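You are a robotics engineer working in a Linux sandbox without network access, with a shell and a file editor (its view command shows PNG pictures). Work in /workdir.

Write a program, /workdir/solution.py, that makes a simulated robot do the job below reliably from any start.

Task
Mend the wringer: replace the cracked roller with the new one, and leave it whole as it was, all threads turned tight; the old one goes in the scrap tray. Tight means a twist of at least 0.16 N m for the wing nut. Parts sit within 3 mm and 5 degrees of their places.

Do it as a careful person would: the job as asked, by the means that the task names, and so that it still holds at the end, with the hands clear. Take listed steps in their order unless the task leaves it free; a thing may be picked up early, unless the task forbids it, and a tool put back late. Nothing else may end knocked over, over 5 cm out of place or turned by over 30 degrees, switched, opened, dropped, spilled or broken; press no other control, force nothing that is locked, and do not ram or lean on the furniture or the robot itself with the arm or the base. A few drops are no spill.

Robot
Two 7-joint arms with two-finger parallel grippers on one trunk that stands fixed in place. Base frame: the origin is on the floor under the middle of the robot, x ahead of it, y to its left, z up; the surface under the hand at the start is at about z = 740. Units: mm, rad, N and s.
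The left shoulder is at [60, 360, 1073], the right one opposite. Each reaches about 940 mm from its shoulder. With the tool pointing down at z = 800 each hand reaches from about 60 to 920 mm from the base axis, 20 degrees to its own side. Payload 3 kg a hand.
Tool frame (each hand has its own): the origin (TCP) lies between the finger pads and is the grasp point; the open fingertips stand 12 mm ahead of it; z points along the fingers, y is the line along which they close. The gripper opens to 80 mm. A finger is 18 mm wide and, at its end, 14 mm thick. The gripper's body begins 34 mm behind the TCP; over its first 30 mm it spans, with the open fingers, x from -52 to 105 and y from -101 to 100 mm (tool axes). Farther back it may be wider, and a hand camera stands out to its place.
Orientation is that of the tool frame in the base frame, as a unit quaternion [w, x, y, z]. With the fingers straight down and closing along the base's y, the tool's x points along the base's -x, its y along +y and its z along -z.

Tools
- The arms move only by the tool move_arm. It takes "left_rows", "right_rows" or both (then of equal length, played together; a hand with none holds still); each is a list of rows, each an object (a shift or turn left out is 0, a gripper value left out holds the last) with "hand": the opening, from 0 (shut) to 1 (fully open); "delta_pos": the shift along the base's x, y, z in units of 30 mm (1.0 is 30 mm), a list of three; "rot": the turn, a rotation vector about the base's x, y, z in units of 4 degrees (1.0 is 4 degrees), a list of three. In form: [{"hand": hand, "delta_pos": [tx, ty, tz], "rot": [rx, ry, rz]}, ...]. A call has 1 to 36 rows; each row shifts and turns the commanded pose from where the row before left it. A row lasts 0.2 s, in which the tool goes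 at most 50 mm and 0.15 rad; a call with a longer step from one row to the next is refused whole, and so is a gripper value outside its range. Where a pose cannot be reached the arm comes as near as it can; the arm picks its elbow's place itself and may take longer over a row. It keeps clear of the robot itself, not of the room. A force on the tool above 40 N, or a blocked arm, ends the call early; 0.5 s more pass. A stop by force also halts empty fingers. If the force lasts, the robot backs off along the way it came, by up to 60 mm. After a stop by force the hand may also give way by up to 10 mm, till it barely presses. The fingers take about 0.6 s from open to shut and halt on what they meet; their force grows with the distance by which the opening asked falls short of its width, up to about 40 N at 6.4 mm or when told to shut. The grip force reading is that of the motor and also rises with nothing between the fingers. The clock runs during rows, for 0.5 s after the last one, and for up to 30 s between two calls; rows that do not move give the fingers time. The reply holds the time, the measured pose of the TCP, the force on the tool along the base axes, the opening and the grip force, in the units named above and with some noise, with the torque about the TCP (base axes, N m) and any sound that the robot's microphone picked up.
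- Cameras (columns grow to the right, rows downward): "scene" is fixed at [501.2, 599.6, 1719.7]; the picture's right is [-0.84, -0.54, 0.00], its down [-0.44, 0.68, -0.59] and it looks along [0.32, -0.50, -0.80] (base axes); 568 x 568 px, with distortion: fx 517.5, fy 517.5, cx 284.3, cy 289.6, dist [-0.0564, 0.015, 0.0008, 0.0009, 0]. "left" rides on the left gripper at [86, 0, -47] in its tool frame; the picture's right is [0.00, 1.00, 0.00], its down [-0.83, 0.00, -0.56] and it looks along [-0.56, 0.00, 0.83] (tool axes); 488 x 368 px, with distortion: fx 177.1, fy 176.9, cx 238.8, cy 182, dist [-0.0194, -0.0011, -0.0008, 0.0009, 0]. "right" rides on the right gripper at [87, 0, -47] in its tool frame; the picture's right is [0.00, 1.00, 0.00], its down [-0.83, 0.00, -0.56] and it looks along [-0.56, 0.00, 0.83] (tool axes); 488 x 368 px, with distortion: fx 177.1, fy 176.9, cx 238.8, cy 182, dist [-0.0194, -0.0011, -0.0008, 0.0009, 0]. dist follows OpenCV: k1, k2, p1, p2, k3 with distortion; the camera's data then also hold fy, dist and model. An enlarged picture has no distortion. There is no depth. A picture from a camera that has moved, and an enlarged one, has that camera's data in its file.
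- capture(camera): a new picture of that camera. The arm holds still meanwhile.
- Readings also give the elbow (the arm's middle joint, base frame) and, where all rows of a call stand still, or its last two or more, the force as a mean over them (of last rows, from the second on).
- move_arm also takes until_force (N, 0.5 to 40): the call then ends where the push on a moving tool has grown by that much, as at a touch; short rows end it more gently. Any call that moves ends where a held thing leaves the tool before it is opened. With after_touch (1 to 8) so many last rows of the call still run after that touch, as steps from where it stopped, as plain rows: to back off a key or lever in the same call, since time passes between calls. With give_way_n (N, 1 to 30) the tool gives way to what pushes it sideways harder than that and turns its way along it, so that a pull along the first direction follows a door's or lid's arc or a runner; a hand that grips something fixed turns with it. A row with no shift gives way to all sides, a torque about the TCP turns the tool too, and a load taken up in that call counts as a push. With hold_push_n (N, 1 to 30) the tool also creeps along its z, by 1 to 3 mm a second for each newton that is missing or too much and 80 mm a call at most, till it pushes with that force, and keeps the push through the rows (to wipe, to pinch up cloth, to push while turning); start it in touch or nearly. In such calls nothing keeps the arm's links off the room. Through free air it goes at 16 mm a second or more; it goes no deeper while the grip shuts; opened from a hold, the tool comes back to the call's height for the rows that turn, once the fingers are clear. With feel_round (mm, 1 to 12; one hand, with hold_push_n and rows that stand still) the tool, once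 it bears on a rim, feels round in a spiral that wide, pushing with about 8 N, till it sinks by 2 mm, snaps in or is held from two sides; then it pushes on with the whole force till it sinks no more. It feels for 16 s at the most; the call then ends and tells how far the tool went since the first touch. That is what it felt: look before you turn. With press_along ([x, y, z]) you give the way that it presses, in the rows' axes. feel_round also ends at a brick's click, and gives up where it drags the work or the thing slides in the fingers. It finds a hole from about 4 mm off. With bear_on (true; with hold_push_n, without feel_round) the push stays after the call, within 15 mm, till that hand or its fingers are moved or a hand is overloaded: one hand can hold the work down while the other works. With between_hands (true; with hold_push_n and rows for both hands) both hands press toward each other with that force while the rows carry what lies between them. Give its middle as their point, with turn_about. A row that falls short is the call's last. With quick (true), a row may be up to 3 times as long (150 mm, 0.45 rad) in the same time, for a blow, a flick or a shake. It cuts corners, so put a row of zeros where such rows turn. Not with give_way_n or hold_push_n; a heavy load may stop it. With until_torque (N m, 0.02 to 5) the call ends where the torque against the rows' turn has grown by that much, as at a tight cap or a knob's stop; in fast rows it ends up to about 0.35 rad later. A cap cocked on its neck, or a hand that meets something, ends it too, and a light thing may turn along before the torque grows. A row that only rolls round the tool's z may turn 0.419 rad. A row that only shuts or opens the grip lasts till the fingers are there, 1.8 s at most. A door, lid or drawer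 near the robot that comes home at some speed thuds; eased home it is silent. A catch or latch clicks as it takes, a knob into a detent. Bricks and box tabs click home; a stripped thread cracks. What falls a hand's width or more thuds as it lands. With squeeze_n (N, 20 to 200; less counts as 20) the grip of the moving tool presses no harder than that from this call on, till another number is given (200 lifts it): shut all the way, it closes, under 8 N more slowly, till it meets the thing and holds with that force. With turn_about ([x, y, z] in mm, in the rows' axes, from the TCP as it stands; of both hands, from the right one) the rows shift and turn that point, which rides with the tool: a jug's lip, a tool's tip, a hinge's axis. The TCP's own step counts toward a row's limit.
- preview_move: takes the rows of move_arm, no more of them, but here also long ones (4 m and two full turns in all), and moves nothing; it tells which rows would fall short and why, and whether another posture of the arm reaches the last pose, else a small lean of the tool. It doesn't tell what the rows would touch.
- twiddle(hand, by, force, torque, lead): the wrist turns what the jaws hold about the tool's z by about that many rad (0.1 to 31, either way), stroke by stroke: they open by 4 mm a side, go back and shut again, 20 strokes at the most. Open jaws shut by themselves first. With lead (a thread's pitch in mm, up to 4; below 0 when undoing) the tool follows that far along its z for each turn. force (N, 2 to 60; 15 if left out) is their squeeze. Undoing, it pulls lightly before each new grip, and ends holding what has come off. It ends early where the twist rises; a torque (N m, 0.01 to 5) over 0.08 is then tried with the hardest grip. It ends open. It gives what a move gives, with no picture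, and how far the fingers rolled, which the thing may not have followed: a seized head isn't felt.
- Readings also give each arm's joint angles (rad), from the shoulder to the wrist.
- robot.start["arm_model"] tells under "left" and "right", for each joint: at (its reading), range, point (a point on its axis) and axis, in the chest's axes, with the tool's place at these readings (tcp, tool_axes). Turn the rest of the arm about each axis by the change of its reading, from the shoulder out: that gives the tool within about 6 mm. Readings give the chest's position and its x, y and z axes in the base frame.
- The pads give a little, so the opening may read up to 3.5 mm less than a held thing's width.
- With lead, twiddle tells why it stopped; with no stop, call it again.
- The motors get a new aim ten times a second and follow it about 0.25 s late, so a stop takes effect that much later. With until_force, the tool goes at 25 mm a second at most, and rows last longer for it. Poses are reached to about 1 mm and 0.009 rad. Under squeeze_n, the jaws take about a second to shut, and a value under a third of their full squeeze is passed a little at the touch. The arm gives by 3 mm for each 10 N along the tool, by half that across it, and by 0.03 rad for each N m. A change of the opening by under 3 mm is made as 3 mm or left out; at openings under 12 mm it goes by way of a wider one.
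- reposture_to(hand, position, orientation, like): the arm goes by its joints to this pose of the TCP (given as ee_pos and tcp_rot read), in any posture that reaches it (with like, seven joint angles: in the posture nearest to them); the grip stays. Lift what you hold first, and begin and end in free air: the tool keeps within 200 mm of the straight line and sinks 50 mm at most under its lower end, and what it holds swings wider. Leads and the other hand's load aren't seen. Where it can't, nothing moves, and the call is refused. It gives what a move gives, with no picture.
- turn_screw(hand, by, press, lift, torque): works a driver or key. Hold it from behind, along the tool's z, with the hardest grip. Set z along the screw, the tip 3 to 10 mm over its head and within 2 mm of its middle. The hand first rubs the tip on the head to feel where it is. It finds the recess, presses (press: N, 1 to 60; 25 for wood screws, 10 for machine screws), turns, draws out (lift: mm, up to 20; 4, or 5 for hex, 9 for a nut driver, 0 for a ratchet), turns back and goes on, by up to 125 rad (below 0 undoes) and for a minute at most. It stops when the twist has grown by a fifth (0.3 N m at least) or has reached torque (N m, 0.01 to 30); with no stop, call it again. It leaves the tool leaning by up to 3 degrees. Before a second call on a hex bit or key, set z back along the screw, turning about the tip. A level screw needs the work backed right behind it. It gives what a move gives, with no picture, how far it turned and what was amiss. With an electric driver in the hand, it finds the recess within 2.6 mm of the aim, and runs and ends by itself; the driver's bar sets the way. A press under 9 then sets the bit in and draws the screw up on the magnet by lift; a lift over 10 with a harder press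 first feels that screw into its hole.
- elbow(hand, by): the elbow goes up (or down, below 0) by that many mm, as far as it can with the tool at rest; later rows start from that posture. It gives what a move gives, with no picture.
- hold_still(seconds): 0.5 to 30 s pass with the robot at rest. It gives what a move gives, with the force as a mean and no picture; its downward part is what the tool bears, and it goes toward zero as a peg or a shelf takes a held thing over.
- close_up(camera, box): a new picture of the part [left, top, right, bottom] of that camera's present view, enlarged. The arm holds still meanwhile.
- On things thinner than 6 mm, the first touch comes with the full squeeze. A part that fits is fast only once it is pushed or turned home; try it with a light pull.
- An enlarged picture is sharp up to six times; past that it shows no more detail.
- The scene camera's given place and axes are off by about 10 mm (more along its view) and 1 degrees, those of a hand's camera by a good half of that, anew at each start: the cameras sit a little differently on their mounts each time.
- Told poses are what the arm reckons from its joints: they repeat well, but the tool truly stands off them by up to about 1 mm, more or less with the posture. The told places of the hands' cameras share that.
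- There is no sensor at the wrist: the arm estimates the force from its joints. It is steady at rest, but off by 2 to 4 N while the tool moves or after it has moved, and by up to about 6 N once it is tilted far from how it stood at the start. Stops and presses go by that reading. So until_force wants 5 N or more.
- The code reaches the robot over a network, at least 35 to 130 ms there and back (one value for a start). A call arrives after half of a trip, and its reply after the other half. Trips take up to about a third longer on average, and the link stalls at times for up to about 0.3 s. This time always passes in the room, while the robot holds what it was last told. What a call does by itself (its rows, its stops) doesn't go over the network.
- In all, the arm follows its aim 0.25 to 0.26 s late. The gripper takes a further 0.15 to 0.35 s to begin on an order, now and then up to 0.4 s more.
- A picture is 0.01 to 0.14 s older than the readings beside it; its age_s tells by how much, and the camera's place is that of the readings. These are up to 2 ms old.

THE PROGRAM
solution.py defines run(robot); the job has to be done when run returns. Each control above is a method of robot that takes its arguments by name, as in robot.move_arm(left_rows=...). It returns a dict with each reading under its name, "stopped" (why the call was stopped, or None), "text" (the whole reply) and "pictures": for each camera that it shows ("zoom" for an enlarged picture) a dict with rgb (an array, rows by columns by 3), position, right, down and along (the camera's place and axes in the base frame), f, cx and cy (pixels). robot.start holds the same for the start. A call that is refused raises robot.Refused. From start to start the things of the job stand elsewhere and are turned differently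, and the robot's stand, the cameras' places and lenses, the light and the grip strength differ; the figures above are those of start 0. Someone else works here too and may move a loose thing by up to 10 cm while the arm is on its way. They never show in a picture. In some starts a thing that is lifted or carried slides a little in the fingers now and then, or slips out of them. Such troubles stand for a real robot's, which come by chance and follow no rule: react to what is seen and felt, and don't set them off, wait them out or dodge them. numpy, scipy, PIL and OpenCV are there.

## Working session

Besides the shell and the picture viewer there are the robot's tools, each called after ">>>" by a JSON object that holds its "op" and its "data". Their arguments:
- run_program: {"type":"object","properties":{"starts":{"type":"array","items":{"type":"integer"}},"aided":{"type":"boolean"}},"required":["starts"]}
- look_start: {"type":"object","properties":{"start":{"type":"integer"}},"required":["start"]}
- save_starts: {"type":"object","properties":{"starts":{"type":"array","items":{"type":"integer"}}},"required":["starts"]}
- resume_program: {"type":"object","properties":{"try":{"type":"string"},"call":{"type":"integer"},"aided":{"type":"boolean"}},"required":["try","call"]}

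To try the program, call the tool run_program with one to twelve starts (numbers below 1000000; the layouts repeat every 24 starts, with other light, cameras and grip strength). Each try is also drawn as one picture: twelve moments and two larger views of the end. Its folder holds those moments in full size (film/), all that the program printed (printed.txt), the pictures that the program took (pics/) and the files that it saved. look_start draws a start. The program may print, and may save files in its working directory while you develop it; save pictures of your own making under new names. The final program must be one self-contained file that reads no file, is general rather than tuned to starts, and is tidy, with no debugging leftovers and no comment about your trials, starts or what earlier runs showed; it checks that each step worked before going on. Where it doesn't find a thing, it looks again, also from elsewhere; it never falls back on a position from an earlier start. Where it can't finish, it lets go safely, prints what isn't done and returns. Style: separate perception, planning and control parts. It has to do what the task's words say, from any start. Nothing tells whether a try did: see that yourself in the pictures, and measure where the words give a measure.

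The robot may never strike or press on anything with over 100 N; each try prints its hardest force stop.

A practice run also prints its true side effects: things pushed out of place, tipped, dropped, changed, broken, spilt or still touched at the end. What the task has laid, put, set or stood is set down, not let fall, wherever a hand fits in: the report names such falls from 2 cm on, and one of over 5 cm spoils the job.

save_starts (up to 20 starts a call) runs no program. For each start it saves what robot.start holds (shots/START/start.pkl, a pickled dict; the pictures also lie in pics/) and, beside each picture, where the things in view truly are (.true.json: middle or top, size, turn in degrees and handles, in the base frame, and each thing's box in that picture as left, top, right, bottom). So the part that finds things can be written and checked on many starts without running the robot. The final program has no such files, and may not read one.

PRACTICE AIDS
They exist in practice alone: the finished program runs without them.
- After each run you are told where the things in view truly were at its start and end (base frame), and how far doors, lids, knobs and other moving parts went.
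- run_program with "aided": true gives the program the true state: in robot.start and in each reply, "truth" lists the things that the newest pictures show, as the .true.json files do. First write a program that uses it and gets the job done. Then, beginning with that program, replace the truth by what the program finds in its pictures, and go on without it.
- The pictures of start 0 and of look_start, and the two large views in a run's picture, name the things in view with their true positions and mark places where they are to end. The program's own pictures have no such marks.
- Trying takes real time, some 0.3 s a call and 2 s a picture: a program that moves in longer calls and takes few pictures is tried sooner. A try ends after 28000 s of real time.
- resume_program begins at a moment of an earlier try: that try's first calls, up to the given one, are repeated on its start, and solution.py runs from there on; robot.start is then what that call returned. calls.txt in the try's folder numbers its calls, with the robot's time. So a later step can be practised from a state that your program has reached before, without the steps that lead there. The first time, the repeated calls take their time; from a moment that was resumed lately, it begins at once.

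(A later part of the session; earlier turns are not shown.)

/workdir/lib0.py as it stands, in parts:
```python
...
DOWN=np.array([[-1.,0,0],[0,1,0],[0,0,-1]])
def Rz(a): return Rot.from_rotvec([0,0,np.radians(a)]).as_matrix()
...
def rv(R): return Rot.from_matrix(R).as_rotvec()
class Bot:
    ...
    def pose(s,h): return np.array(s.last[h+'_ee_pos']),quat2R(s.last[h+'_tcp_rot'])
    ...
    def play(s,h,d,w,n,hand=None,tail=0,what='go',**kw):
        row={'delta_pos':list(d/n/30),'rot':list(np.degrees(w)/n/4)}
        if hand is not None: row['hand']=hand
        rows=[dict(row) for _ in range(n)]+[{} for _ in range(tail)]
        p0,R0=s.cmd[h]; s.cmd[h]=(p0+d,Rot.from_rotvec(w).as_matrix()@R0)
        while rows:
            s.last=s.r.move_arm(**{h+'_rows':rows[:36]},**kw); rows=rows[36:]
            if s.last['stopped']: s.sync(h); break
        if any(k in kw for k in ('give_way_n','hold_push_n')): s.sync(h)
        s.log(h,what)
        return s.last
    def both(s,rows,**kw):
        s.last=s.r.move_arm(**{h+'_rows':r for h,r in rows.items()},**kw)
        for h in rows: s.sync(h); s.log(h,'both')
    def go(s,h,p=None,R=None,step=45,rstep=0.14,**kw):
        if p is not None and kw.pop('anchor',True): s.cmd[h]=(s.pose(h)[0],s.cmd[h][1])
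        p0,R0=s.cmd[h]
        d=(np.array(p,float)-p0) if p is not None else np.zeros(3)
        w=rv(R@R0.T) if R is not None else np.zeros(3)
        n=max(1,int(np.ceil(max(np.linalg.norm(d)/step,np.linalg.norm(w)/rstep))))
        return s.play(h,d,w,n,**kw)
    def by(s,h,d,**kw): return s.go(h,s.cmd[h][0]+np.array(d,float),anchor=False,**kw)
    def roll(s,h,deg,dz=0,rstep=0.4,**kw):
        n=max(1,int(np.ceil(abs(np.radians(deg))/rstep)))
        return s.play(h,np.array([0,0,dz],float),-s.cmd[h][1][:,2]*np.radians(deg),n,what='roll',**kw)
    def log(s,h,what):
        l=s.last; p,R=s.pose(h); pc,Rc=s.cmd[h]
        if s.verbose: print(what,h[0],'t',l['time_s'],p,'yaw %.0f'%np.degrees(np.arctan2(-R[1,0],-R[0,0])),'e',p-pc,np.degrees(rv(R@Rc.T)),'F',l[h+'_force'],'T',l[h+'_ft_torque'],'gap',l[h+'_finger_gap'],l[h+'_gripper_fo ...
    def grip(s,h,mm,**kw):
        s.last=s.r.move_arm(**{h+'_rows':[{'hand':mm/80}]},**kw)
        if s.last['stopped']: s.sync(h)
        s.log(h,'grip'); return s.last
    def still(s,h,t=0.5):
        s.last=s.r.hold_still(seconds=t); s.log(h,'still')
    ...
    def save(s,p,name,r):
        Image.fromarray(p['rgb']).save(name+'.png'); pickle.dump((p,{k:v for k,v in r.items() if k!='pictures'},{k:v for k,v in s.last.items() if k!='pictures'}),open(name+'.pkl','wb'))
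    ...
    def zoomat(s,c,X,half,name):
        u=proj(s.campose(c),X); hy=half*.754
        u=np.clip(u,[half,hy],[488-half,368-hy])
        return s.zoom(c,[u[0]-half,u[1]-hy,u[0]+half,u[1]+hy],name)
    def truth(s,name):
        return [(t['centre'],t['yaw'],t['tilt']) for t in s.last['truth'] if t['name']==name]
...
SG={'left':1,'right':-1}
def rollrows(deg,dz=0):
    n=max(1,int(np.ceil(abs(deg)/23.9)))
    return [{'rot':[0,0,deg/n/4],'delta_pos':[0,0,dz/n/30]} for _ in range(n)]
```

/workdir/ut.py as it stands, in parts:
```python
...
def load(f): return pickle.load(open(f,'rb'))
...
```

View /workdir/v/a.png

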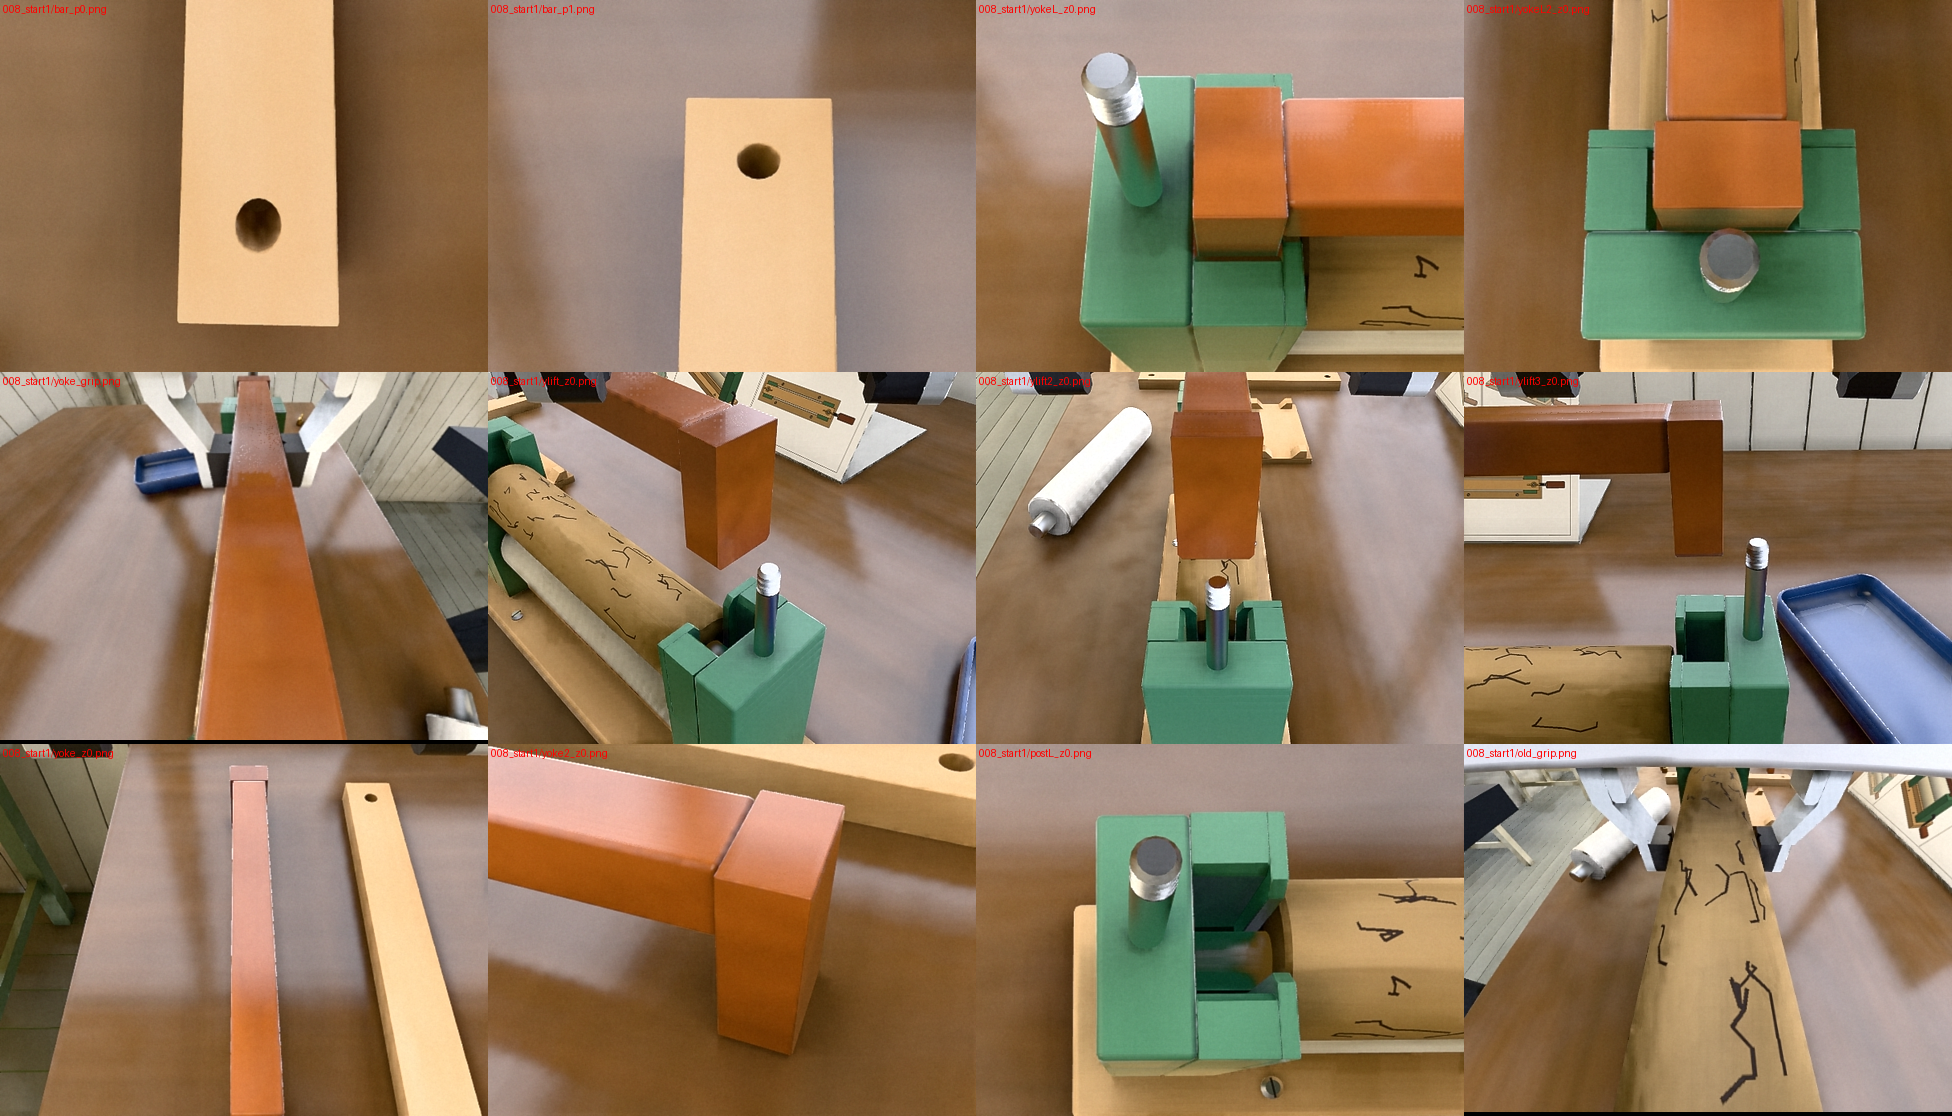

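View /workdir/v/b.png

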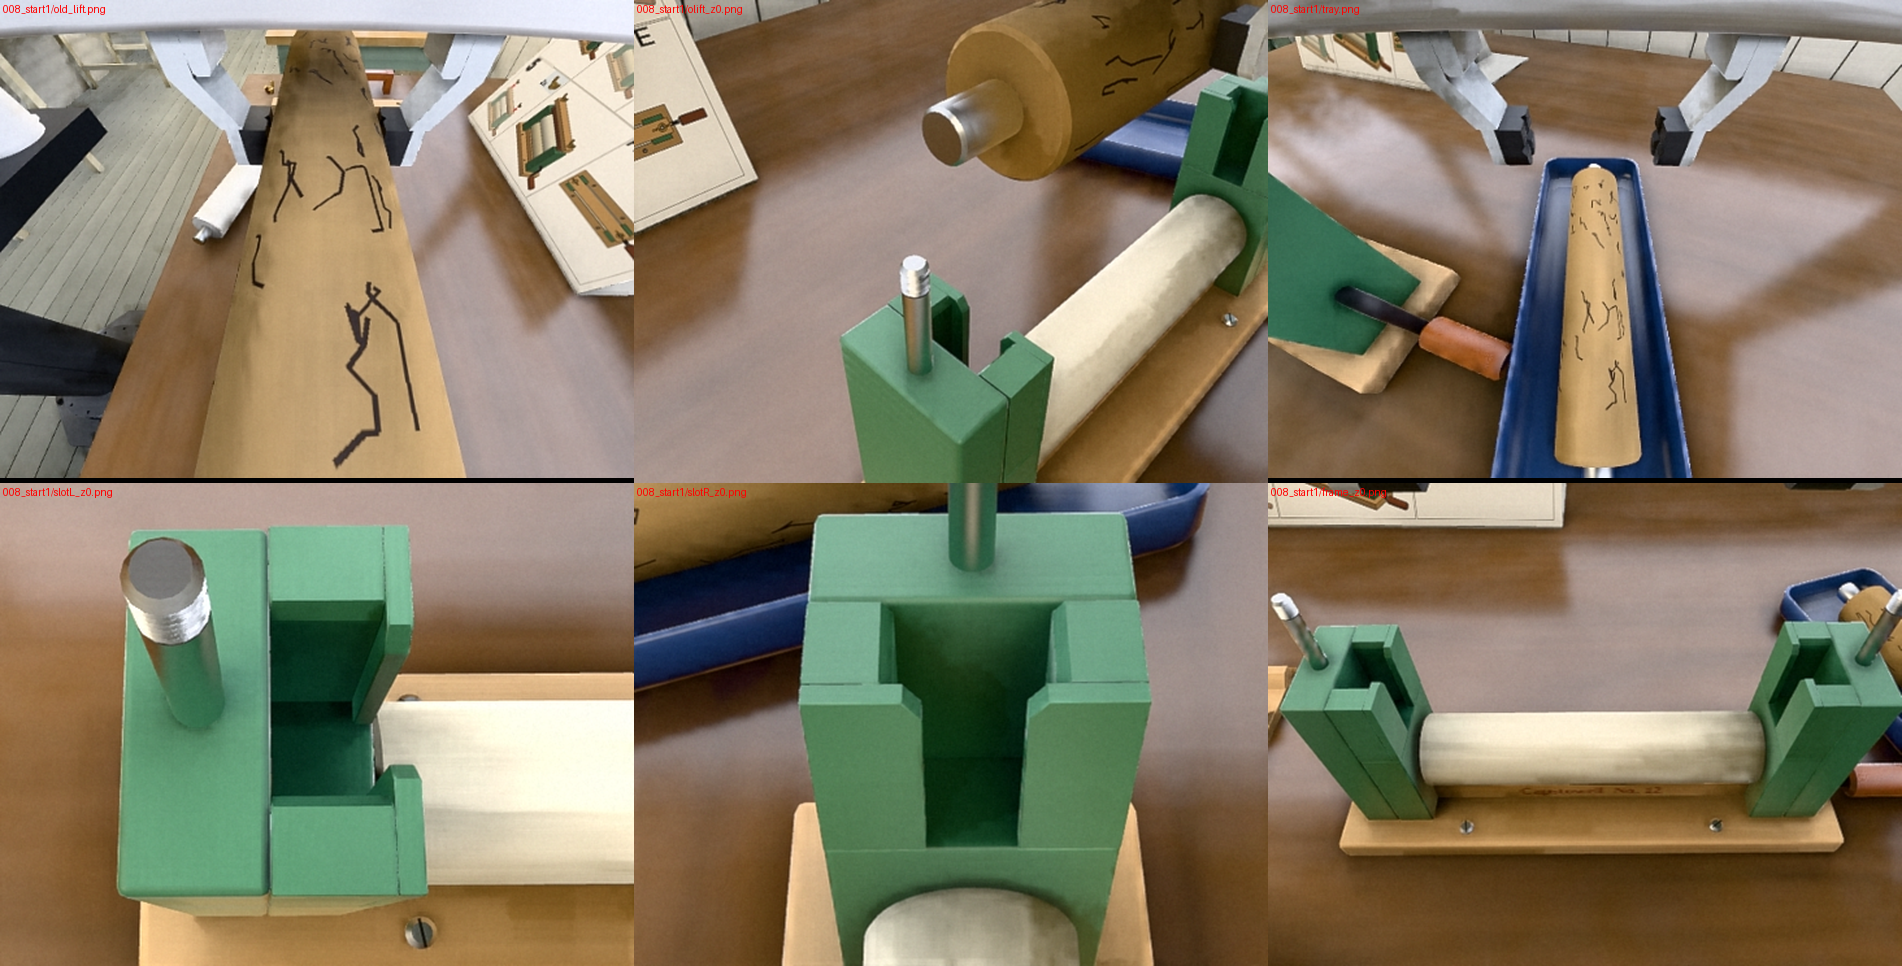

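```bash
cd /workdir; python3 - <<'E'
s=open('lib0.py').read()
s=s.replace("""        p0,R0=s.cmd[h]
        d=(np""","""        if np.linalg.norm(rv(s.pose(h)[1]@s.cmd[h][1].T))>0.015: s.cmd[h]=(s.cmd[h][0],s.pose(h)[1])
        p0,R0=s.cmd[h]
        d=(np""").replace("l['stopped'] or ''","(l['stopped'] or '')[:70]")
s=s.replace("        s.log(h,what)\n","        s.log(h,what)\n        for ln in s.last['text'].split('\\n'):\n            if 'sound' in ln or 'heard' in ln or 'reach' in ln: print('   !!',ln)\n")
open('lib0.py','w').write(s)
E
cat lib0.py > solution.py; cat >> solution.py <<'E'
def run(robot):
    b=Bot(robot); H=('left','right'); x0,y0=720,0
    h='left'
    b.go(h,[595,209,1000],DOWN)
    R=Rz(73-180)@DOWN; c=np.array([595,209,768.])-15*R[:,0]
    b.go(h,c+[0,0,200],R,hand=.85); b.go(h,c+[0,0,40]); b.go(h,c,step=15); b.grip(h,0); b.by(h,[0,0,200]); print(b.truth('new roller'))
    b.go(h,[x0,y0-15,975],Rz(-90)@DOWN); b.go(h,[x0,y0-15,905]); print(b.truth('new roller'))
    b.go(h,[x0,y0-15,840],until_force=6); print(b.truth('new roller')); b.grip(h,60); b.by(h,[0,0,120]); print(b.truth('new roller'))
    b.go(h,[x0-20,400,1000],DOWN); b.go(h,[769,570,880],hand=.6); b.go(h,[769,570,781],step=20); b.grip(h,0); b.by(h,[0,0,200]);
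    b.go(h,[x0,y0+100,1000],Rz(-90)@DOWN); b.go(h,[x0,y0,990]); b.go(h,[x0,y0,935]); print(b.truth('bearing yoke'))
    b.go(h,[x0,y0,885],until_force=6); print(b.truth('bearing yoke')); b.grip(h,45); b.by(h,[0,0,100]); print(b.truth('bearing yoke'))
    b.go(h,[x0-20,400,1000],DOWN); b.go(h,[760,479,880],Rz(-1)@DOWN,hand=.7); b.go(h,[760,479,754],step=20); b.grip(h,0); b.by(h,[0,0,220]);
    b.go(h,[x0,y0+100,1000],Rz(-90)@DOWN); b.go(h,[x0,y0,990]); b.go(h,[x0,y0,945]); print(b.truth('pressure bar'))
    b.go(h,[x0,y0,905],until_force=6); print(b.truth('pressure bar')); b.grip(h,55); b.by(h,[0,0,80]); print(b.truth('pressure bar'))
    for h,xy,yw in (('left',[590,560],-112),('right',[589,-481],68)):
        b.go(h,xy+[1000],Rz(yw)@DOWN,hand=.6); b.go(h,xy+[790]); b.go(h,xy+[755],step=15); b.grip(h,0); b.by(h,[0,0,220])
        b.go(h,[x0,y0+SG[h]*134,975],Rz({'left':70,'right':210}[h]/2+yw/2)@DOWN); b.go(h,R=Rz({'left':70,'right':210}[h])@DOWN)
        b.go(h,[x0,y0+SG[h]*134,945],step=15); print(b.truth('wing nut'))
        b.zoomat(h,[x0,y0+SG[h]*134,930],50,'hover_'+h)
    h='left'
    b.go(h,[x0,y0+134,930],until_force=5); print(b.truth('wing nut')); b.still(h)
    for i in range(6):
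        b.roll(h,-45,dz=-.16,tail=2); print(b.truth('wing nut')[0])
    b.by(h,[0,0,3],tail=2); print(b.truth('wing nut')[0]); b.by(h,[0,0,-3],tail=2)
E
```

```text
(no output)
```

>>> {"op": "resume_program", "data": {"try": "008_start1", "call": 121, "aided": true}}

```text
start 1: the program ran to its end; ended at 325 s after 61 calls; force stops 0; side effects: wr nut0 is still touched; wr nut1 is still touched; picture: runs/009_start1/film.png
truly, at the start (base frame, mm): new roller middle [595.0, 209.0, 762.0], turned 73.0 degrees; bearing yoke middle [720.0, 0.0, 875.0], turned -90.0 degrees; pressure bar middle [720.0, 0.0, 906.0], turned -90.0 degrees; wing nut middle [720.0, 134.0, 926.0], turned -90.0 degrees; wing nut middle [720.0, -134.0, 926.0], turned -90.0 degrees; cracked roller middle [720.0, 0.0, 844.0], turned -90.0 degrees; scrap top [790.0, -268.0, 744.0], turned 19.0 degrees; wringer crank middle [720.0, -18.0, 797.0], turned to 0.0 degrees (shut 0.0, open 360.0)
truly, at the end (base frame, mm): new roller middle [721.0, 0.0, 844.0], turned 90.0 degrees; bearing yoke middle [720.0, 0.0, 875.0], turned -90.0 degrees; pressure bar middle [720.0, 0.0, 906.0], turned -90.0 degrees; wing nut middle [720.0, 134.0, 932.0], turned 162.0 degrees; wing nut middle [720.0, -135.0, 941.0], turned 30.0 degrees; cracked roller middle [792.0, -271.0, 766.0], turned -161.0 degrees; scrap top [790.0, -268.0, 744.0], turned 19.0 degrees; wringer crank middle [720.0, -18.0, 797.0], turned to 0.5 degrees (shut 0.0, open 360.0); scrap tray middle [790.0, -268.0, 752.0], turned 19.0 degrees; leaflet middle [1141.0, 234.0, 873.0], turned -91.0 degrees
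truly, parts that move: wringer crank turns from 0 (shut) to 360 (open) degrees: 0 at the start, 0 to 0.5 on the way, 0.5 at the end
t 303.9 [ 589.1 -480.9  754.9] yaw 68 e [ 0.1  0.1 -0.1] [-0.1  -0.06 -0.02] F [-0.7, -1.1, 0.1] T [-0.04, -0.02, 0.04] gap 16.9 43.9  
go r t 305.7 [ 588.8 -481.5  975.5] yaw 68 e [-0.2 -0.5  0.5] [-0.1  -0.06 -0.02] F [-0.6, -0.8, -1.0] T [0.02, -0.13, 0.04] gap 16.9 44.3  
go r t 308.1 [ 720.5 -132.2  973.9] yaw 139 e [ 0.5  1.8 -1.1] [-0.08 -0.21  0.14] F [-0.2, -1.2, -0.4] T [0.08, -0.12, -0.08] gap 16.9 43.7  
go r t 310.5 [ 720.8 -133.3  974.2] yaw -150 e [ 0.8  0.7 -0.8] [ 0.03 -0.11 -0.2 ] F [-0.4, -1.4, -0.1] T [0.0, -0.1, 0.01] gap 16.9 43.7  
go r t 311.7 [ 720.2 -134.5  945.4] yaw -150 e [ 0.2 -0.5  0.4] [-0.11 -0.03  0.13] F [-0.5, -1.7, 1.8] T [0.14, -0.11, 0.04] gap 16.9 44.1  
[([720.0, 135.0, 941.0], 70.0, 0), ([720.0, -135.0, 941.0], 30.0, 0)]
go l t 313.1 [719.9 134.4 936.6] yaw 70 e [0. 0. 0.] [0. 0. 0.] F [1.7, 0.2, 1.5] T [0.07, -0.07, 0.14] gap 16.9 44.5 stopped in row 1 (left hand): the force on the tool changed by as much 
[([720.0, 134.0, 933.0], 71.0, 0), ([720.0, -135.0, 941.0], 30.0, 0)]
still l t 314.2 [719.9 134.4 936.6] yaw 70 e [0. 0. 0.] [0. 0. 0.] F [1.4, 0.3, 1.4] T [0.07, -0.07, 0.14] gap 16.9 43.6  
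roll l t 315.6 [720.  134.3 936.5] yaw 25 e [ 0.1  -0.1   0.06] [0.11 0.2  0.5 ] F [1.6, 1.2, 1.0] T [-0.02, 0.16, 0.05] gap 16.9 44.3  
([720.0, 134.0, 932.0], 27.0, 0)
roll l t 317.0 [720.  134.1 936.3] yaw -20 e [ 0.1  -0.3   0.02] [0.07 0.11 0.51] F [0.6, 0.3, 1.5] T [0.34, -0.1, -0.01] gap 16.9 43.6  
([720.0, 134.0, 932.0], -18.0, 0)
roll l t 318.4 [719.9 134.1 936.2] yaw -65 e [ 0.   -0.3   0.08] [0.06 0.03 0.37] F [3.6, 1.1, 3.0] T [0.04, 0.3, 0.06] gap 16.9 43.8  
([720.0, 134.0, 932.0], -63.0, 0)
roll l t 319.7 [720.2 133.9 936. ] yaw -110 e [ 0.3  -0.5   0.04] [0.09 0.07 0.51] F [0.9, 2.2, 2.4] T [-0.1, 0.06, 0.01] gap 16.9 44.3  
([720.0, 134.0, 932.0], -108.0, 0)
roll l t 321.1 [720.1 133.9 935.9] yaw -155 e [ 0.2 -0.5  0.1] [0.11 0.2  0.39] F [2.0, 1.4, 1.2] T [-0.04, 0.13, 0.23] gap 16.9 43.5  
([720.0, 134.0, 932.0], -153.0, 0)
roll l t 322.5 [720.1 134.1 935.7] yaw 160 e [ 0.2  -0.3   0.06] [ 0.03 -0.12  0.51] F [1.0, 1.9, 0.7] T [-0.1, 0.13, 0.12] gap 16.9 43.6  
([720.0, 134.0, 932.0], 162.0, 0)
go l t 323.7 [720.1 134.1 935.7] yaw 160 e [ 0.2  -0.3  -2.94] [ 0.05 -0.01  0.51] F [1.4, 1.7, -7.2] T [-0.11, 0.11, 0.11] gap 16.9 44.0  
([720.0, 134.0, 932.0], 162.0, 0)
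go l t 324.9 [720.1 134.1 935.7] yaw 160 e [ 0.2  -0.3   0.06] [ 0.03 -0.12  0.51] F [0.0, 2.4, -0.4] T [-0.09, 0.13, 0.11] gap 16.9 44.2
```

```bash
cd /workdir; grep -n "stopped\|^\[\|!!" runs/009_start1/printed.txt | cut -c1-170 | head -16; tail -1 runs/009_start1/calls.txt
cat lib0.py > solution.py; cat >> solution.py <<'E'
def run(robot):
    b=Bot(robot); H=('left','right'); x0,y0=720,0
    h='right'
    b.go(h,[x0,y0-134,930],until_force=5); b.roll(h,-270,dz=-.9)
    b.both({'left':[{'hand':54/80}]+rollrows(180)+[{'hand':0}]+rollrows(-180,-.625),'right':[{'hand':54/80}]+rollrows(180)+[{'hand':0}]+rollrows(-180,-.625)})
    st=[{'hand':54/80}]+rollrows(180)+[{'hand':0}]+rollrows(-180,-.625)
    for k in range(3):
        b.both({h:st+st for h in H}); print(b.truth('wing nut'))
    h='right'
    b.last=robot.twiddle(hand=h,by=12,lead=1.25,torque=0.25); print(b.last['text']); print(b.truth('wing nut'))
    h='left'
    b.both({h:st}); print(b.truth('wing nut'))
    for k in range(3):
        b.both({h:[{'hand':54/80}]+rollrows(180)+[{'hand':0}]})
        for i in range(12):
            b.roll(h,-15,dz=-.05,tail=2); print(b.truth('wing nut')[0],b.truth('pressure bar'))
E
```

```text
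7:[([594.0, 209.0, 961.0], 73.0, 0)]
10:[([719.0, 0.0, 901.0], 90.0, 1)]
11:go l t 238.5 [720.6 -14.8 849.4] yaw -90 e [0. 0. 0.] [0. 0. 0.] F [2.4, -0.3, -3.8] T [-0.04, 0.03, 0.08] gap 43.4 44.2 stopped in row 2 (left hand): the force on the
12:[([720.0, 0.0, 844.0], 90.0, 1)]
15:[([721.0, 0.0, 844.0], 90.0, 1)]
24:[([720.0, -1.0, 918.0], -90.0, 0)]
25:go l t 257.9 [719.9  -0.1 892.1] yaw -90 e [0. 0. 0.] [0. 0. 0.] F [2.4, 0.7, 0.8] T [-0.01, 0.06, 0.16] gap 22.1 44.3 stopped in row 2 (left hand): the force on the t
26:[([720.0, 0.0, 875.0], -90.0, 0)]
29:[([720.0, 0.0, 875.0], -90.0, 0)]
38:[([720.0, -2.0, 939.0], -90.0, 0)]
39:go l t 276.2 [720.   -0.1 935. ] yaw -90 e [0. 0. 0.] [0. 0. 0.] F [1.4, 0.9, 0.6] T [0.09, 0.06, 0.02] gap 33.5 44.4 stopped in row 1 (left hand): the force on the to
40:[([720.0, -1.0, 929.0], -90.0, 0)]
43:[([720.0, 0.0, 906.0], -90.0, 0)]
52:[([720.0, 135.0, 942.0], 70.0, 0), ([589.0, -481.0, 751.0], -112.0, 0)]
61:[([720.0, 135.0, 941.0], 70.0, 0), ([720.0, -135.0, 941.0], 30.0, 0)]
62:go l t 313.1 [719.9 134.4 936.6] yaw 70 e [0. 0. 0.] [0. 0. 0.] F [1.7, 0.2, 1.5] T [0.07, -0.07, 0.14] gap 16.9 44.5 stopped in row 1 (left hand): the force on the to
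182 324.9 s move_arm
```

>>> {"op": "resume_program", "data": {"try": "009_start1", "call": 182, "aided": true}}

```text
start 1: the program ran to its end; ended at 486 s after 47 calls; force stops 0; side effects: wr nut0 is still touched; picture: runs/010_start1/film.png
truly, at the start (base frame, mm): new roller middle [595.0, 209.0, 762.0], turned 73.0 degrees; bearing yoke middle [720.0, 0.0, 875.0], turned -90.0 degrees; pressure bar middle [720.0, 0.0, 906.0], turned -90.0 degrees; wing nut middle [720.0, 134.0, 926.0], turned -90.0 degrees; wing nut middle [720.0, -134.0, 926.0], turned -90.0 degrees; cracked roller middle [720.0, 0.0, 844.0], turned -90.0 degrees; scrap top [790.0, -268.0, 744.0], turned 19.0 degrees; wringer crank middle [720.0, -18.0, 797.0], turned to 0.0 degrees (shut 0.0, open 360.0)
truly, at the end (base frame, mm): new roller middle [720.0, 0.0, 844.0], turned 90.0 degrees; bearing yoke middle [720.0, 0.0, 875.0], turned -90.0 degrees; pressure bar middle [719.0, -1.0, 906.0], turned -90.0 degrees; wing nut middle [720.0, 134.0, 926.0], turned -148.0 degrees; wing nut middle [720.0, -134.0, 926.0], turned 178.0 degrees; cracked roller middle [792.0, -271.0, 766.0], turned -161.0 degrees; scrap top [790.0, -268.0, 744.0], turned 19.0 degrees; wringer crank middle [720.0, -18.0, 797.0], turned to 0.6 degrees (shut 0.0, open 360.0); scrap tray middle [790.0, -268.0, 752.0], turned 19.0 degrees; leaflet middle [1141.0, 234.0, 873.0], turned -91.0 degrees
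truly, parts that move: wringer crank turns from 0 (shut) to 360 (open) degrees: 0 at the start, 0 to 0.6 on the way, 0.6 at the end
 (left hand): the arm was blocked (hand on something o 
([720.0, 134.0, 926.0], -147.0, 0) [([720.0, -1.0, 906.0], -90.0, 0)]
roll l t 476.3 [713.5 132.2 926.4] yaw -24 e [0. 0. 0.] [0. 0. 0.] F [3.7, 0.7, -0.1] T [0.44, 0.26, 1.64] gap 25.5 44.8 stopped in row 3 (left hand): the arm was blocked (hand on something o 
([720.0, 134.0, 926.0], -147.0, 0) [([719.0, -1.0, 906.0], -90.0, 1)]
roll l t 477.5 [713.5 132.3 926.4] yaw -26 e [0.   0.1  0.05] [ 0.29 -0.1  12.41] F [-1.2, -7.1, 0.0] T [0.73, -0.14, 12.06] gap 26.0 43.6  
([720.0, 134.0, 926.0], -148.0, 0) [([719.0, -1.0, 906.0], -90.0, 1)]
roll l t 478.5 [713.4 132.3 926.9] yaw -24 e [0. 0. 0.] [0. 0. 0.] F [-0.3, -2.3, 2.2] T [0.56, -0.06, 1.54] gap 25.5 43.4 stopped in row 3 (left hand): the arm was blocked (hand on something o 
([720.0, 134.0, 926.0], -147.0, 0) [([719.0, -1.0, 906.0], -90.0, 1)]
roll l t 479.6 [713.5 132.4 926.9] yaw -27 e [0.1  0.1  0.05] [ 0.41  0.01 12.05] F [-3.1, -9.4, 0.5] T [0.91, -0.33, 12.0] gap 26.3 43.8  
([720.0, 134.0, 926.0], -148.0, 0) [([719.0, -1.0, 906.0], -90.0, 1)]
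roll l t 480.6 [713.3 132.3 927.3] yaw -24 e [0. 0. 0.] [0. 0. 0.] F [5.1, -6.5, 1.6] T [0.56, 0.16, 2.32] gap 25.5 44.3 stopped in row 3 (left hand): the arm was blocked (hand on something o 
([720.0, 134.0, 926.0], -147.0, 0) [([719.0, -1.0, 906.0], -90.0, 1)]
roll l t 481.8 [713.5 132.4 927.3] yaw -27 e [0.2  0.1  0.05] [ 0.6  -0.   11.71] F [-1.0, -10.9, 1.4] T [1.11, -0.37, 11.93] gap 26.3 43.8  
([720.0, 134.0, 926.0], -148.0, 0) [([719.0, -1.0, 906.0], -90.0, 1)]
roll l t 482.8 [713.3 132.1 928. ] yaw -24 e [0. 0. 0.] [0. 0. 0.] F [0.2, 0.7, 0.8] T [0.55, -0.07, 1.81] gap 25.5 43.9 stopped in row 3 (left hand): the arm was blocked (hand on something o 
([720.0, 134.0, 926.0], -147.0, 0) [([719.0, -1.0, 906.0], -90.0, 1)]
roll l t 484.0 [713.5 132.4 928. ] yaw -27 e [0.2  0.3  0.05] [ 0.5  -0.68 11.8 ] F [-1.9, -9.2, -1.2] T [1.09, -0.69, 12.02] gap 26.5 44.1  
([720.0, 134.0, 926.0], -148.0, 0) [([719.0, -1.0, 906.0], -90.0, 1)]
roll l t 484.9 [713.2 132.2 928.4] yaw -24 e [0. 0. 0.] [0. 0. 0.] F [0.1, -2.0, 3.2] T [0.55, -0.07, 1.88] gap 25.5 43.7 stopped in row 3 (left hand): the arm was blocked (hand on something o 
([720.0, 134.0, 926.0], -147.0, 0) [([719.0, -1.0, 906.0], -90.0, 1)]
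roll l t 486.1 [713.4 132.2 928.5] yaw -28 e [0.2  0.   0.15] [ 0.75 -0.6  11.68] F [-0.9, -9.8, 0.1] T [1.11, -1.05, 11.78] gap 26.0 43.9  
([720.0, 134.0, 926.0], -148.0, 0) [([719.0, -1.0, 906.0], -90.0, 1)]
```

```bash
cd /workdir; R=$(ls -d runs/* | tail -1); grep -v "^left_\|^chest" $R/printed.txt | sed -e 's/e \[[^]]*\] //' | cut -c1-170 | head -100
```

```text
go r t 326.1 [ 720.  -133.8  936.6] yaw -150 [0. 0. 0.] F [-0.4, -0.6, 1.9] T [0.03, -0.14, 0.07] gap 16.9 43.9 stopped in row 1 (right hand): the force on the tool chang
roll r t 329.1 [ 719.9 -133.8  935.7] yaw -59 [0.11 0.03 0.4 ] F [0.4, -0.2, 1.4] T [-0.02, -0.14, 0.13] gap 16.9 44.4  
both l t 334.8 [720.1 134.  935.1] yaw 160 [0. 0. 0.] F [2.3, -0.6, 2.3] T [0.16, 0.07, 0.12] gap 16.9 44.0  
both r t 334.8 [ 719.9 -133.6  934.6] yaw -60 [0. 0. 0.] F [-0.5, 2.3, 1.3] T [-0.08, -0.03, 0.03] gap 16.9 43.8  
both l t 345.2 [720.4 134.1 933.5] yaw 160 [0. 0. 0.] F [1.3, 1.4, -0.2] T [-0.05, -0.06, 0.07] gap 16.9 43.9  
both r t 345.2 [ 719.9 -133.9  933.2] yaw -60 [0. 0. 0.] F [0.7, 0.6, 1.1] T [-0.17, -0.03, 0.01] gap 16.9 44.4  
[([720.0, 134.0, 930.0], -18.0, 0), ([720.0, -134.0, 930.0], -57.0, 0)]
both l t 356.8 [720.2 134.1 931.7] yaw 160 [0. 0. 0.] F [0.8, 2.3, 0.1] T [-0.08, 0.04, 0.24] gap 16.9 44.1  
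both r t 356.8 [ 719.8 -133.4  931.6] yaw -60 [0. 0. 0.] F [-2.9, 1.2, 1.1] T [-0.05, -0.34, 0.1] gap 16.9 44.3  
[([720.0, 134.0, 929.0], -18.0, 0), ([720.0, -134.0, 929.0], -58.0, 0)]
both l t 367.8 [719.8 134.2 930.9] yaw 160 [0. 0. 0.] F [0.9, 1.2, 3.0] T [-0.16, 0.02, -0.04] gap 16.9 43.9  
both r t 367.8 [ 719.9 -133.6  930.2] yaw -60 [0. 0. 0.] F [-0.2, -1.8, 0.1] T [0.09, -0.28, 0.0] gap 16.9 43.8  
[([720.0, 134.0, 927.0], -19.0, 0), ([720.0, -134.0, 927.0], -59.0, 0)]
time_s: 425.9
right_ee_pos: [719.4, -133.9, 929.4]
right_tcp_rot: [0.001, -0.075, 0.997, 0.003]
right_force: [1.0, -1.2, 1.7]
right_mean force: [1.03, -1.16, 1.68]
right_ft_torque: [0.04, -0.04, -0.01]
right_finger_gap: 48.1
right_gripper_force: 0.0
right_joint angles: [-0.113, 0.677, 0.552, 1.566, -0.394, 1.007, 0.4]
right_elbow: [315.9, -346.1, 1275.0]
fingers rolled: 9.18
strokes: 5
stopped: the twist at the wrist rose to the torque asked for
[([720.0, 134.0, 927.0], -19.0, 0), ([720.0, -134.0, 926.0], 178.0, 0)]
both l t 431.6 [719.9 134.1 929.3] yaw 160 [0. 0. 0.] F [1.5, 1.8, 0.3] T [-0.22, 0.07, 0.17] gap 16.9 43.5  
[([720.0, 134.0, 927.0], 161.0, 0), ([720.0, -134.0, 926.0], 178.0, 0)]
both l t 435.8 [719.5 134.2 929.6] yaw -19 [0. 0. 0.] F [1.1, 2.3, 1.7] T [-0.12, -0.09, 0.03] gap 16.9 43.4  
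roll l t 437.0 [719.5 134.3 929.6] yaw -35 [ 0.02  0.01 -0.1 ] F [2.1, 1.5, 1.1] T [0.03, 0.18, 0.06] gap 16.9 44.1  
([720.0, 134.0, 927.0], 146.0, 0) [([720.0, 0.0, 906.0], -90.0, 0)]
roll l t 438.2 [719.6 134.4 929.5] yaw -50 [-0.01 -0.08 -0.35] F [2.3, -1.0, 1.6] T [0.08, 0.27, 0.11] gap 16.9 43.4  
([720.0, 134.0, 927.0], 131.0, 0) [([720.0, 0.0, 906.0], -90.0, 0)]
roll l t 439.4 [719.7 134.5 929.5] yaw -65 [-0.   -0.07 -0.23] F [1.2, 1.8, 0.9] T [-0.14, 0.02, 0.04] gap 16.9 43.7  
([720.0, 134.0, 927.0], 116.0, 0) [([720.0, 0.0, 906.0], -90.0, 0)]
roll l t 440.6 [719.8 134.5 929.4] yaw -80 [ 0.08  0.03 -0.32] F [-0.8, 2.3, 2.1] T [-0.07, -0.19, 0.13] gap 16.9 43.6  
([720.0, 134.0, 926.0], 101.0, 0) [([720.0, 0.0, 906.0], -90.0, 0)]
roll l t 441.8 [719.9 134.5 929.3] yaw -95 [ 0.18 -0.05 -0.33] F [2.9, 1.4, 3.4] T [-0.14, 0.18, 0.09] gap 16.9 43.7  
([720.0, 134.0, 926.0], 86.0, 0) [([720.0, 0.0, 906.0], -90.0, 0)]
roll l t 442.9 [720.  134.5 929.3] yaw -110 [-0.  -0.2 -0.5] F [1.4, 1.9, 2.4] T [-0.11, 0.02, 0.09] gap 16.9 44.3  
([720.0, 134.0, 926.0], 71.0, 0) [([720.0, 0.0, 906.0], -90.0, 0)]
roll l t 444.1 [720.1 134.4 929.2] yaw -125 [ 0.04 -0.03 -0.42] F [2.8, 1.9, 4.2] T [-0.01, 0.13, 0.15] gap 16.9 44.1  
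([720.0, 134.0, 926.0], 56.0, 0) [([720.0, 0.0, 906.0], -90.0, 0)]
roll l t 445.3 [720.1 134.4 929.2] yaw -140 [-0.12 -0.21 -0.31] F [4.6, 2.3, 2.0] T [-0.1, 0.08, 0.21] gap 16.9 44.3  
([720.0, 134.0, 926.0], 41.0, 0) [([720.0, 0.0, 906.0], -90.0, 0)]
roll l t 446.5 [720.2 134.3 929.1] yaw -155 [-0.22 -0.32 -0.25] F [4.7, -0.4, 4.4] T [0.18, 0.22, 0.08] gap 16.9 44.0  
([720.0, 134.0, 926.0], 26.0, 0) [([720.0, 0.0, 906.0], -90.0, 0)]
roll l t 447.7 [720.2 134.2 929.1] yaw -170 [-0.25 -0.16 -0.22] F [3.8, 2.6, 2.9] T [-0.15, 0.0, -0.02] gap 16.9 43.8  
([720.0, 134.0, 926.0], 11.0, 0) [([720.0, 0.0, 906.0], -90.0, 0)]
roll l t 448.9 [720.2 134.1 929. ] yaw 175 [-0.25 -0.12 -0.36] F [1.8, 0.6, 3.3] T [0.08, 0.22, 0.23] gap 16.9 44.5  
([720.0, 134.0, 926.0], -4.0, 0) [([720.0, 0.0, 906.0], -90.0, 0)]
roll l t 450.0 [720.2 134.  929. ] yaw 160 [-0.25 -0.07 -0.24] F [0.3, 1.1, 3.6] T [0.01, -0.01, 0.05] gap 16.9 43.8  
([720.0, 134.0, 926.0], -19.0, 0) [([720.0, 0.0, 906.0], -90.0, 0)]
both l t 454.2 [720.1 134.1 928.2] yaw -20 [0. 0. 0.] F [1.5, 1.1, 0.0] T [-0.14, 0.1, 0.03] gap 16.9 42.9  
roll l t 455.4 [720.1 134.1 928.1] yaw -35 [-0.07 -0.15 -0.08] F [2.8, 3.2, -0.8] T [-0.25, 0.25, -0.01] gap 16.9 43.3  
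([720.0, 134.0, 926.0], -34.0, 0) [([720.0, 0.0, 906.0], -90.0, 0)]
roll l t 456.6 [720.1 134.1 928. ] yaw -50 [ 0.07 -0.01 -0.11] F [-0.3, 1.3, -0.6] T [-0.07, -0.02, -0.01] gap 16.9 43.5  
([720.0, 134.0, 926.0], -49.0, 0) [([720.0, 0.0, 906.0], -90.0, 0)]
roll l t 457.8 [720.1 134.1 928. ] yaw -65 [-0.07  0.    0.  ] F [-0.2, 2.5, -0.3] T [-0.18, -0.06, -0.04] gap 16.9 44.3  
([720.0, 134.0, 926.0], -64.0, 0) [([720.0, 0.0, 906.0], -90.0, 0)]
roll l t 459.1 [720.1 134.1 927.9] yaw -80 [-0.18 -0.11 -0.03] F [0.8, -0.5, 2.6] T [0.08, -0.12, 0.05] gap 16.9 44.2  
([720.0, 134.0, 926.0], -79.0, 0) [([720.0, 0.0, 906.0], -90.0, 0)]
roll l t 460.3 [720.1 134.1 927.9] yaw -95 [ 0.09 -0.14 -0.2 ] F [2.9, 2.1, 0.2] T [-0.25, 0.27, 0.11] gap 16.9 44.1  
([720.0, 134.0, 926.0], -94.0, 0) [([720.0, 0.0, 906.0], -90.0, 0)]
roll l t 461.5 [720.1 134.1 927.8] yaw -110 [-0.06 -0.25 -0.37] F [1.4, 1.8, 0.4] T [-0.11, 0.02, 0.11] gap 16.9 44.0  
([720.0, 134.0, 926.0], -109.0, 0) [([720.0, 0.0, 906.0], -90.0, 0)]
roll l t 462.6 [720.1 134.1 927.8] yaw -125 [ 0.01 -0.07  0.02] F [0.3, 3.0, 0.6] T [-0.21, -0.01, 0.06] gap 16.9 43.9  
([720.0, 134.0, 926.0], -124.0, 0) [([720.0, 0.0, 906.0], -90.0, 0)]
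roll l t 463.8 [720.  133.9 927.7] yaw -139 [0.25 0.12 0.19] F [1.2, 1.5, 1.2] T [0.06, 0.06, 0.05] gap 16.9 43.8  
([720.0, 134.0, 926.0], -135.0, 0) [([720.0, 0.0, 906.0], -90.0, 0)]
roll l t 465.0 [720.1 134.1 927.7] yaw -155 [ 0.19 -0.31 -0.35] F [2.2, 0.7, 2.8] T [-0.03, 0.2, 0.23] gap 16.1 44.1  
([720.0, 134.0, 926.0], -135.0, 0) [([720.0, 0.0, 906.0], -90.0, 0)]
roll l t 466.2 [720.2 134.  927.5] yaw -169 [-0.03 -0.15  0.49] F [1.9, 1.3, 3.5] T [-0.03, -0.02, 0.31] gap 16.1 44.0  
([720.0, 134.0, 926.0], -146.0, 0) [([720.0, 0.0, 906.0], -90.0, 0)]
roll l t 467.4 [720.1 133.9 927.4] yaw 177 [ 0.26 -0.09  1.38] F [1.1, 1.7, 4.1] T [-0.09, 0.03, 0.88] gap 17.2 44.3  
([720.0, 134.0, 926.0], -147.0, 0) [([720.0, 0.0, 906.0], -90.0, 0)]
roll l t 468.6 [722.3 135.4 927.6] yaw 165 [ 0.33 -0.07  4.77] F [8.4, -1.0, 2.1] T [0.26, 0.1, 2.71] gap 23.9 43.7  
([720.0, 134.0, 926.0], -147.0, 0) [([720.0, 0.0, 906.0], -90.0, 0)]
both l t 472.7 [720.6 134.7 927. ] yaw -17 [0. 0. 0.] F [5.2, 1.6, 0.3] T [-0.2, 0.0, 1.49] gap 26.0 44.1  
roll l t 473.9 [715.1 133.2 925.9] yaw -28 [0.55 0.1  3.89] F [-13.9, 1.8, 1.6] T [-0.03, -0.06, 3.85] gap 30.7 44.6  
([720.0, 134.0, 926.0], -147.0, 0) [([720.0, -1.0, 906.0], -90.0, 1)]
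roll l t 475.1 [713.5 132.2 926. ] yaw -25 [0. 0. 0.] F [-0.6, -1.2, 1.5] T [0.36, 0.23, 2.76] gap 26.5 44.2 stopped in row 3 (left hand): the arm was blocked (hand on so
([720.0, 134.0, 926.0], -147.0, 0) [([720.0, -1.0, 906.0], -90.0, 0)]
roll l t 476.3 [713.5 132.2 926.4] yaw -24 [0. 0. 0.] F [3.7, 0.7, -0.1] T [0.44, 0.26, 1.64] gap 25.5 44.8 stopped in row 3 (left hand): the arm was blocked (hand on som
([720.0, 134.0, 926.0], -147.0, 0) [([719.0, -1.0, 906.0], -90.0, 1)]
roll l t 477.5 [713.5 132.3 926.4] yaw -26 [ 0.29 -0.1  12.41] F [-1.2, -7.1, 0.0] T [0.73, -0.14, 12.06] gap 26.0 43.6  
([720.0, 134.0, 926.0], -148.0, 0) [([719.0, -1.0, 906.0], -90.0, 1)]
roll l t 478.5 [713.4 132.3 926.9] yaw -24 [0. 0. 0.] F [-0.3, -2.3, 2.2] T [0.56, -0.06, 1.54] gap 25.5 43.4 stopped in row 3 (left hand): the arm was blocked (hand on s
([720.0, 134.0, 926.0], -147.0, 0) [([719.0, -1.0, 906.0], -90.0, 1)]
roll l t 479.6 [713.5 132.4 926.9] yaw -27 [ 0.41  0.01 12.05] F [-3.1, -9.4, 0.5] T [0.91, -0.33, 12.0] gap 26.3 43.8  
([720.0, 134.0, 926.0], -148.0, 0) [([719.0, -1.0, 906.0], -90.0, 1)]
roll l t 480.6 [713.3 132.3 927.3] yaw -24 [0. 0. 0.] F [5.1, -6.5, 1.6] T [0.56, 0.16, 2.32] gap 25.5 44.3 stopped in row 3 (left hand): the arm was blocked (hand on som
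([720.0, 134.0, 926.0], -147.0, 0) [([719.0, -1.0, 906.0], -90.0, 1)]
roll l t 481.8 [713.5 132.4 927.3] yaw -27 [ 0.6  -0.   11.71] F [-1.0, -10.9, 1.4] T [1.11, -0.37, 11.93] gap 26.3 43.8  
([720.0, 134.0, 926.0], -148.0, 0) [([719.0, -1.0, 906.0], -90.0, 1)]
roll l t 482.8 [713.3 132.1 928. ] yaw -24 [0. 0. 0.] F [0.2, 0.7, 0.8] T [0.55, -0.07, 1.81] gap 25.5 43.9 stopped in row 3 (left hand): the arm was blocked (hand on som
([720.0, 134.0, 926.0], -147.0, 0) [([719.0, -1.0, 906.0], -90.0, 1)]
roll l t 484.0 [713.5 132.4 928. ] yaw -27 [ 0.5  -0.68 11.8 ] F [-1.9, -9.2, -1.2] T [1.09, -0.69, 12.02] gap 26.5 44.1  
([720.0, 134.0, 926.0], -148.0, 0) [([719.0, -1.0, 906.0], -90.0, 1)]
```

```bash
cd /workdir; python3 -c "
from PIL import Image, ImageDraw
import pickle
for c in ('left','right'):
    im=Image.new('RGB',(488*4,280*6))
    for i in range(24):
        d=pickle.load(open(f'shots/{i}/start.pkl','rb'))
        t=Image.fromarray(d['pictures'][c]['rgb'][::-1,::-1][60:340]); ImageDraw.Draw(t).text((3,3),str(i),fill=(255,0,0))
        im.paste(t,(488*(i%4),280*(i//4)))
        if c=='left': print(i,[ (round(d['pictures'][k]['f']),d['pictures'][k]['rgb'].shape[:2],round(d['pictures'][k]['cx']),round(d['pictures'][k]['cy']),d['pictures'][k]['dist'][0]) for k in ('left','right')])
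    im.save(f'v/{c}.png')
"
```

```text
0 [(177, (368, 488), 239, 182, np.float64(-0.0194)), (177, (368, 488), 239, 182, np.float64(-0.0194))]
1 [(177, (368, 488), 239, 182, np.float64(-0.0194)), (177, (368, 488), 239, 182, np.float64(-0.0194))]
2 [(177, (368, 488), 239, 182, np.float64(-0.0194)), (177, (368, 488), 239, 182, np.float64(-0.0194))]
3 [(177, (368, 488), 239, 182, np.float64(-0.0194)), (177, (368, 488), 239, 182, np.float64(-0.0194))]
4 [(177, (368, 488), 239, 182, np.float64(-0.0194)), (177, (368, 488), 239, 182, np.float64(-0.0194))]
5 [(177, (368, 488), 239, 182, np.float64(-0.0194)), (177, (368, 488), 239, 182, np.float64(-0.0194))]
6 [(177, (368, 488), 239, 182, np.float64(-0.0194)), (177, (368, 488), 239, 182, np.float64(-0.0194))]
7 [(177, (368, 488), 239, 182, np.float64(-0.0194)), (177, (368, 488), 239, 182, np.float64(-0.0194))]
8 [(177, (368, 488), 239, 182, np.float64(-0.0194)), (177, (368, 488), 239, 182, np.float64(-0.0194))]
9 [(177, (368, 488), 239, 182, np.float64(-0.0194)), (177, (368, 488), 239, 182, np.float64(-0.0194))]
10 [(177, (368, 488), 239, 182, np.float64(-0.0194)), (177, (368, 488), 239, 182, np.float64(-0.0194))]
11 [(177, (368, 488), 239, 182, np.float64(-0.0194)), (177, (368, 488), 239, 182, np.float64(-0.0194))]
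12 [(177, (368, 488), 239, 182, np.float64(-0.0194)), (177, (368, 488), 239, 182, np.float64(-0.0194))]
13 [(177, (368, 488), 239, 182, np.float64(-0.0194)), (177, (368, 488), 239, 182, np.float64(-0.0194))]
14 [(177, (368, 488), 239, 182, np.float64(-0.0194)), (177, (368, 488), 239, 182, np.float64(-0.0194))]
15 [(177, (368, 488), 239, 182, np.float64(-0.0194)), (177, (368, 488), 239, 182, np.float64(-0.0194))]
16 [(177, (368, 488), 239, 182, np.float64(-0.0194)), (177, (368, 488), 239, 182, np.float64(-0.0194))]
17 [(177, (368, 488), 239, 182, np.float64(-0.0194)), (177, (368, 488), 239, 182, np.float64(-0.0194))]
18 [(177, (368, 488), 239, 182, np.float64(-0.0194)), (177, (368, 488), 239, 182, np.float64(-0.0194))]
19 [(177, (368, 488), 239, 182, np.float64(-0.0194)), (177, (368, 488), 239, 182, np.float64(-0.0194))]
20 [(177, (368, 488), 239, 182, np.float64(-0.0194)), (177, (368, 488), 239, 182, np.float64(-0.0194))]
21 [(177, (368, 488), 239, 182, np.float64(-0.0194)), (177, (368, 488), 239, 182, np.float64(-0.0194))]
22 [(177, (368, 488), 239, 182, np.float64(-0.0194)), (177, (368, 488), 239, 182, np.float64(-0.0194))]
23 [(177, (368, 488), 239, 182, np.float64(-0.0194)), (177, (368, 488), 239, 182, np.float64(-0.0194))]
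```

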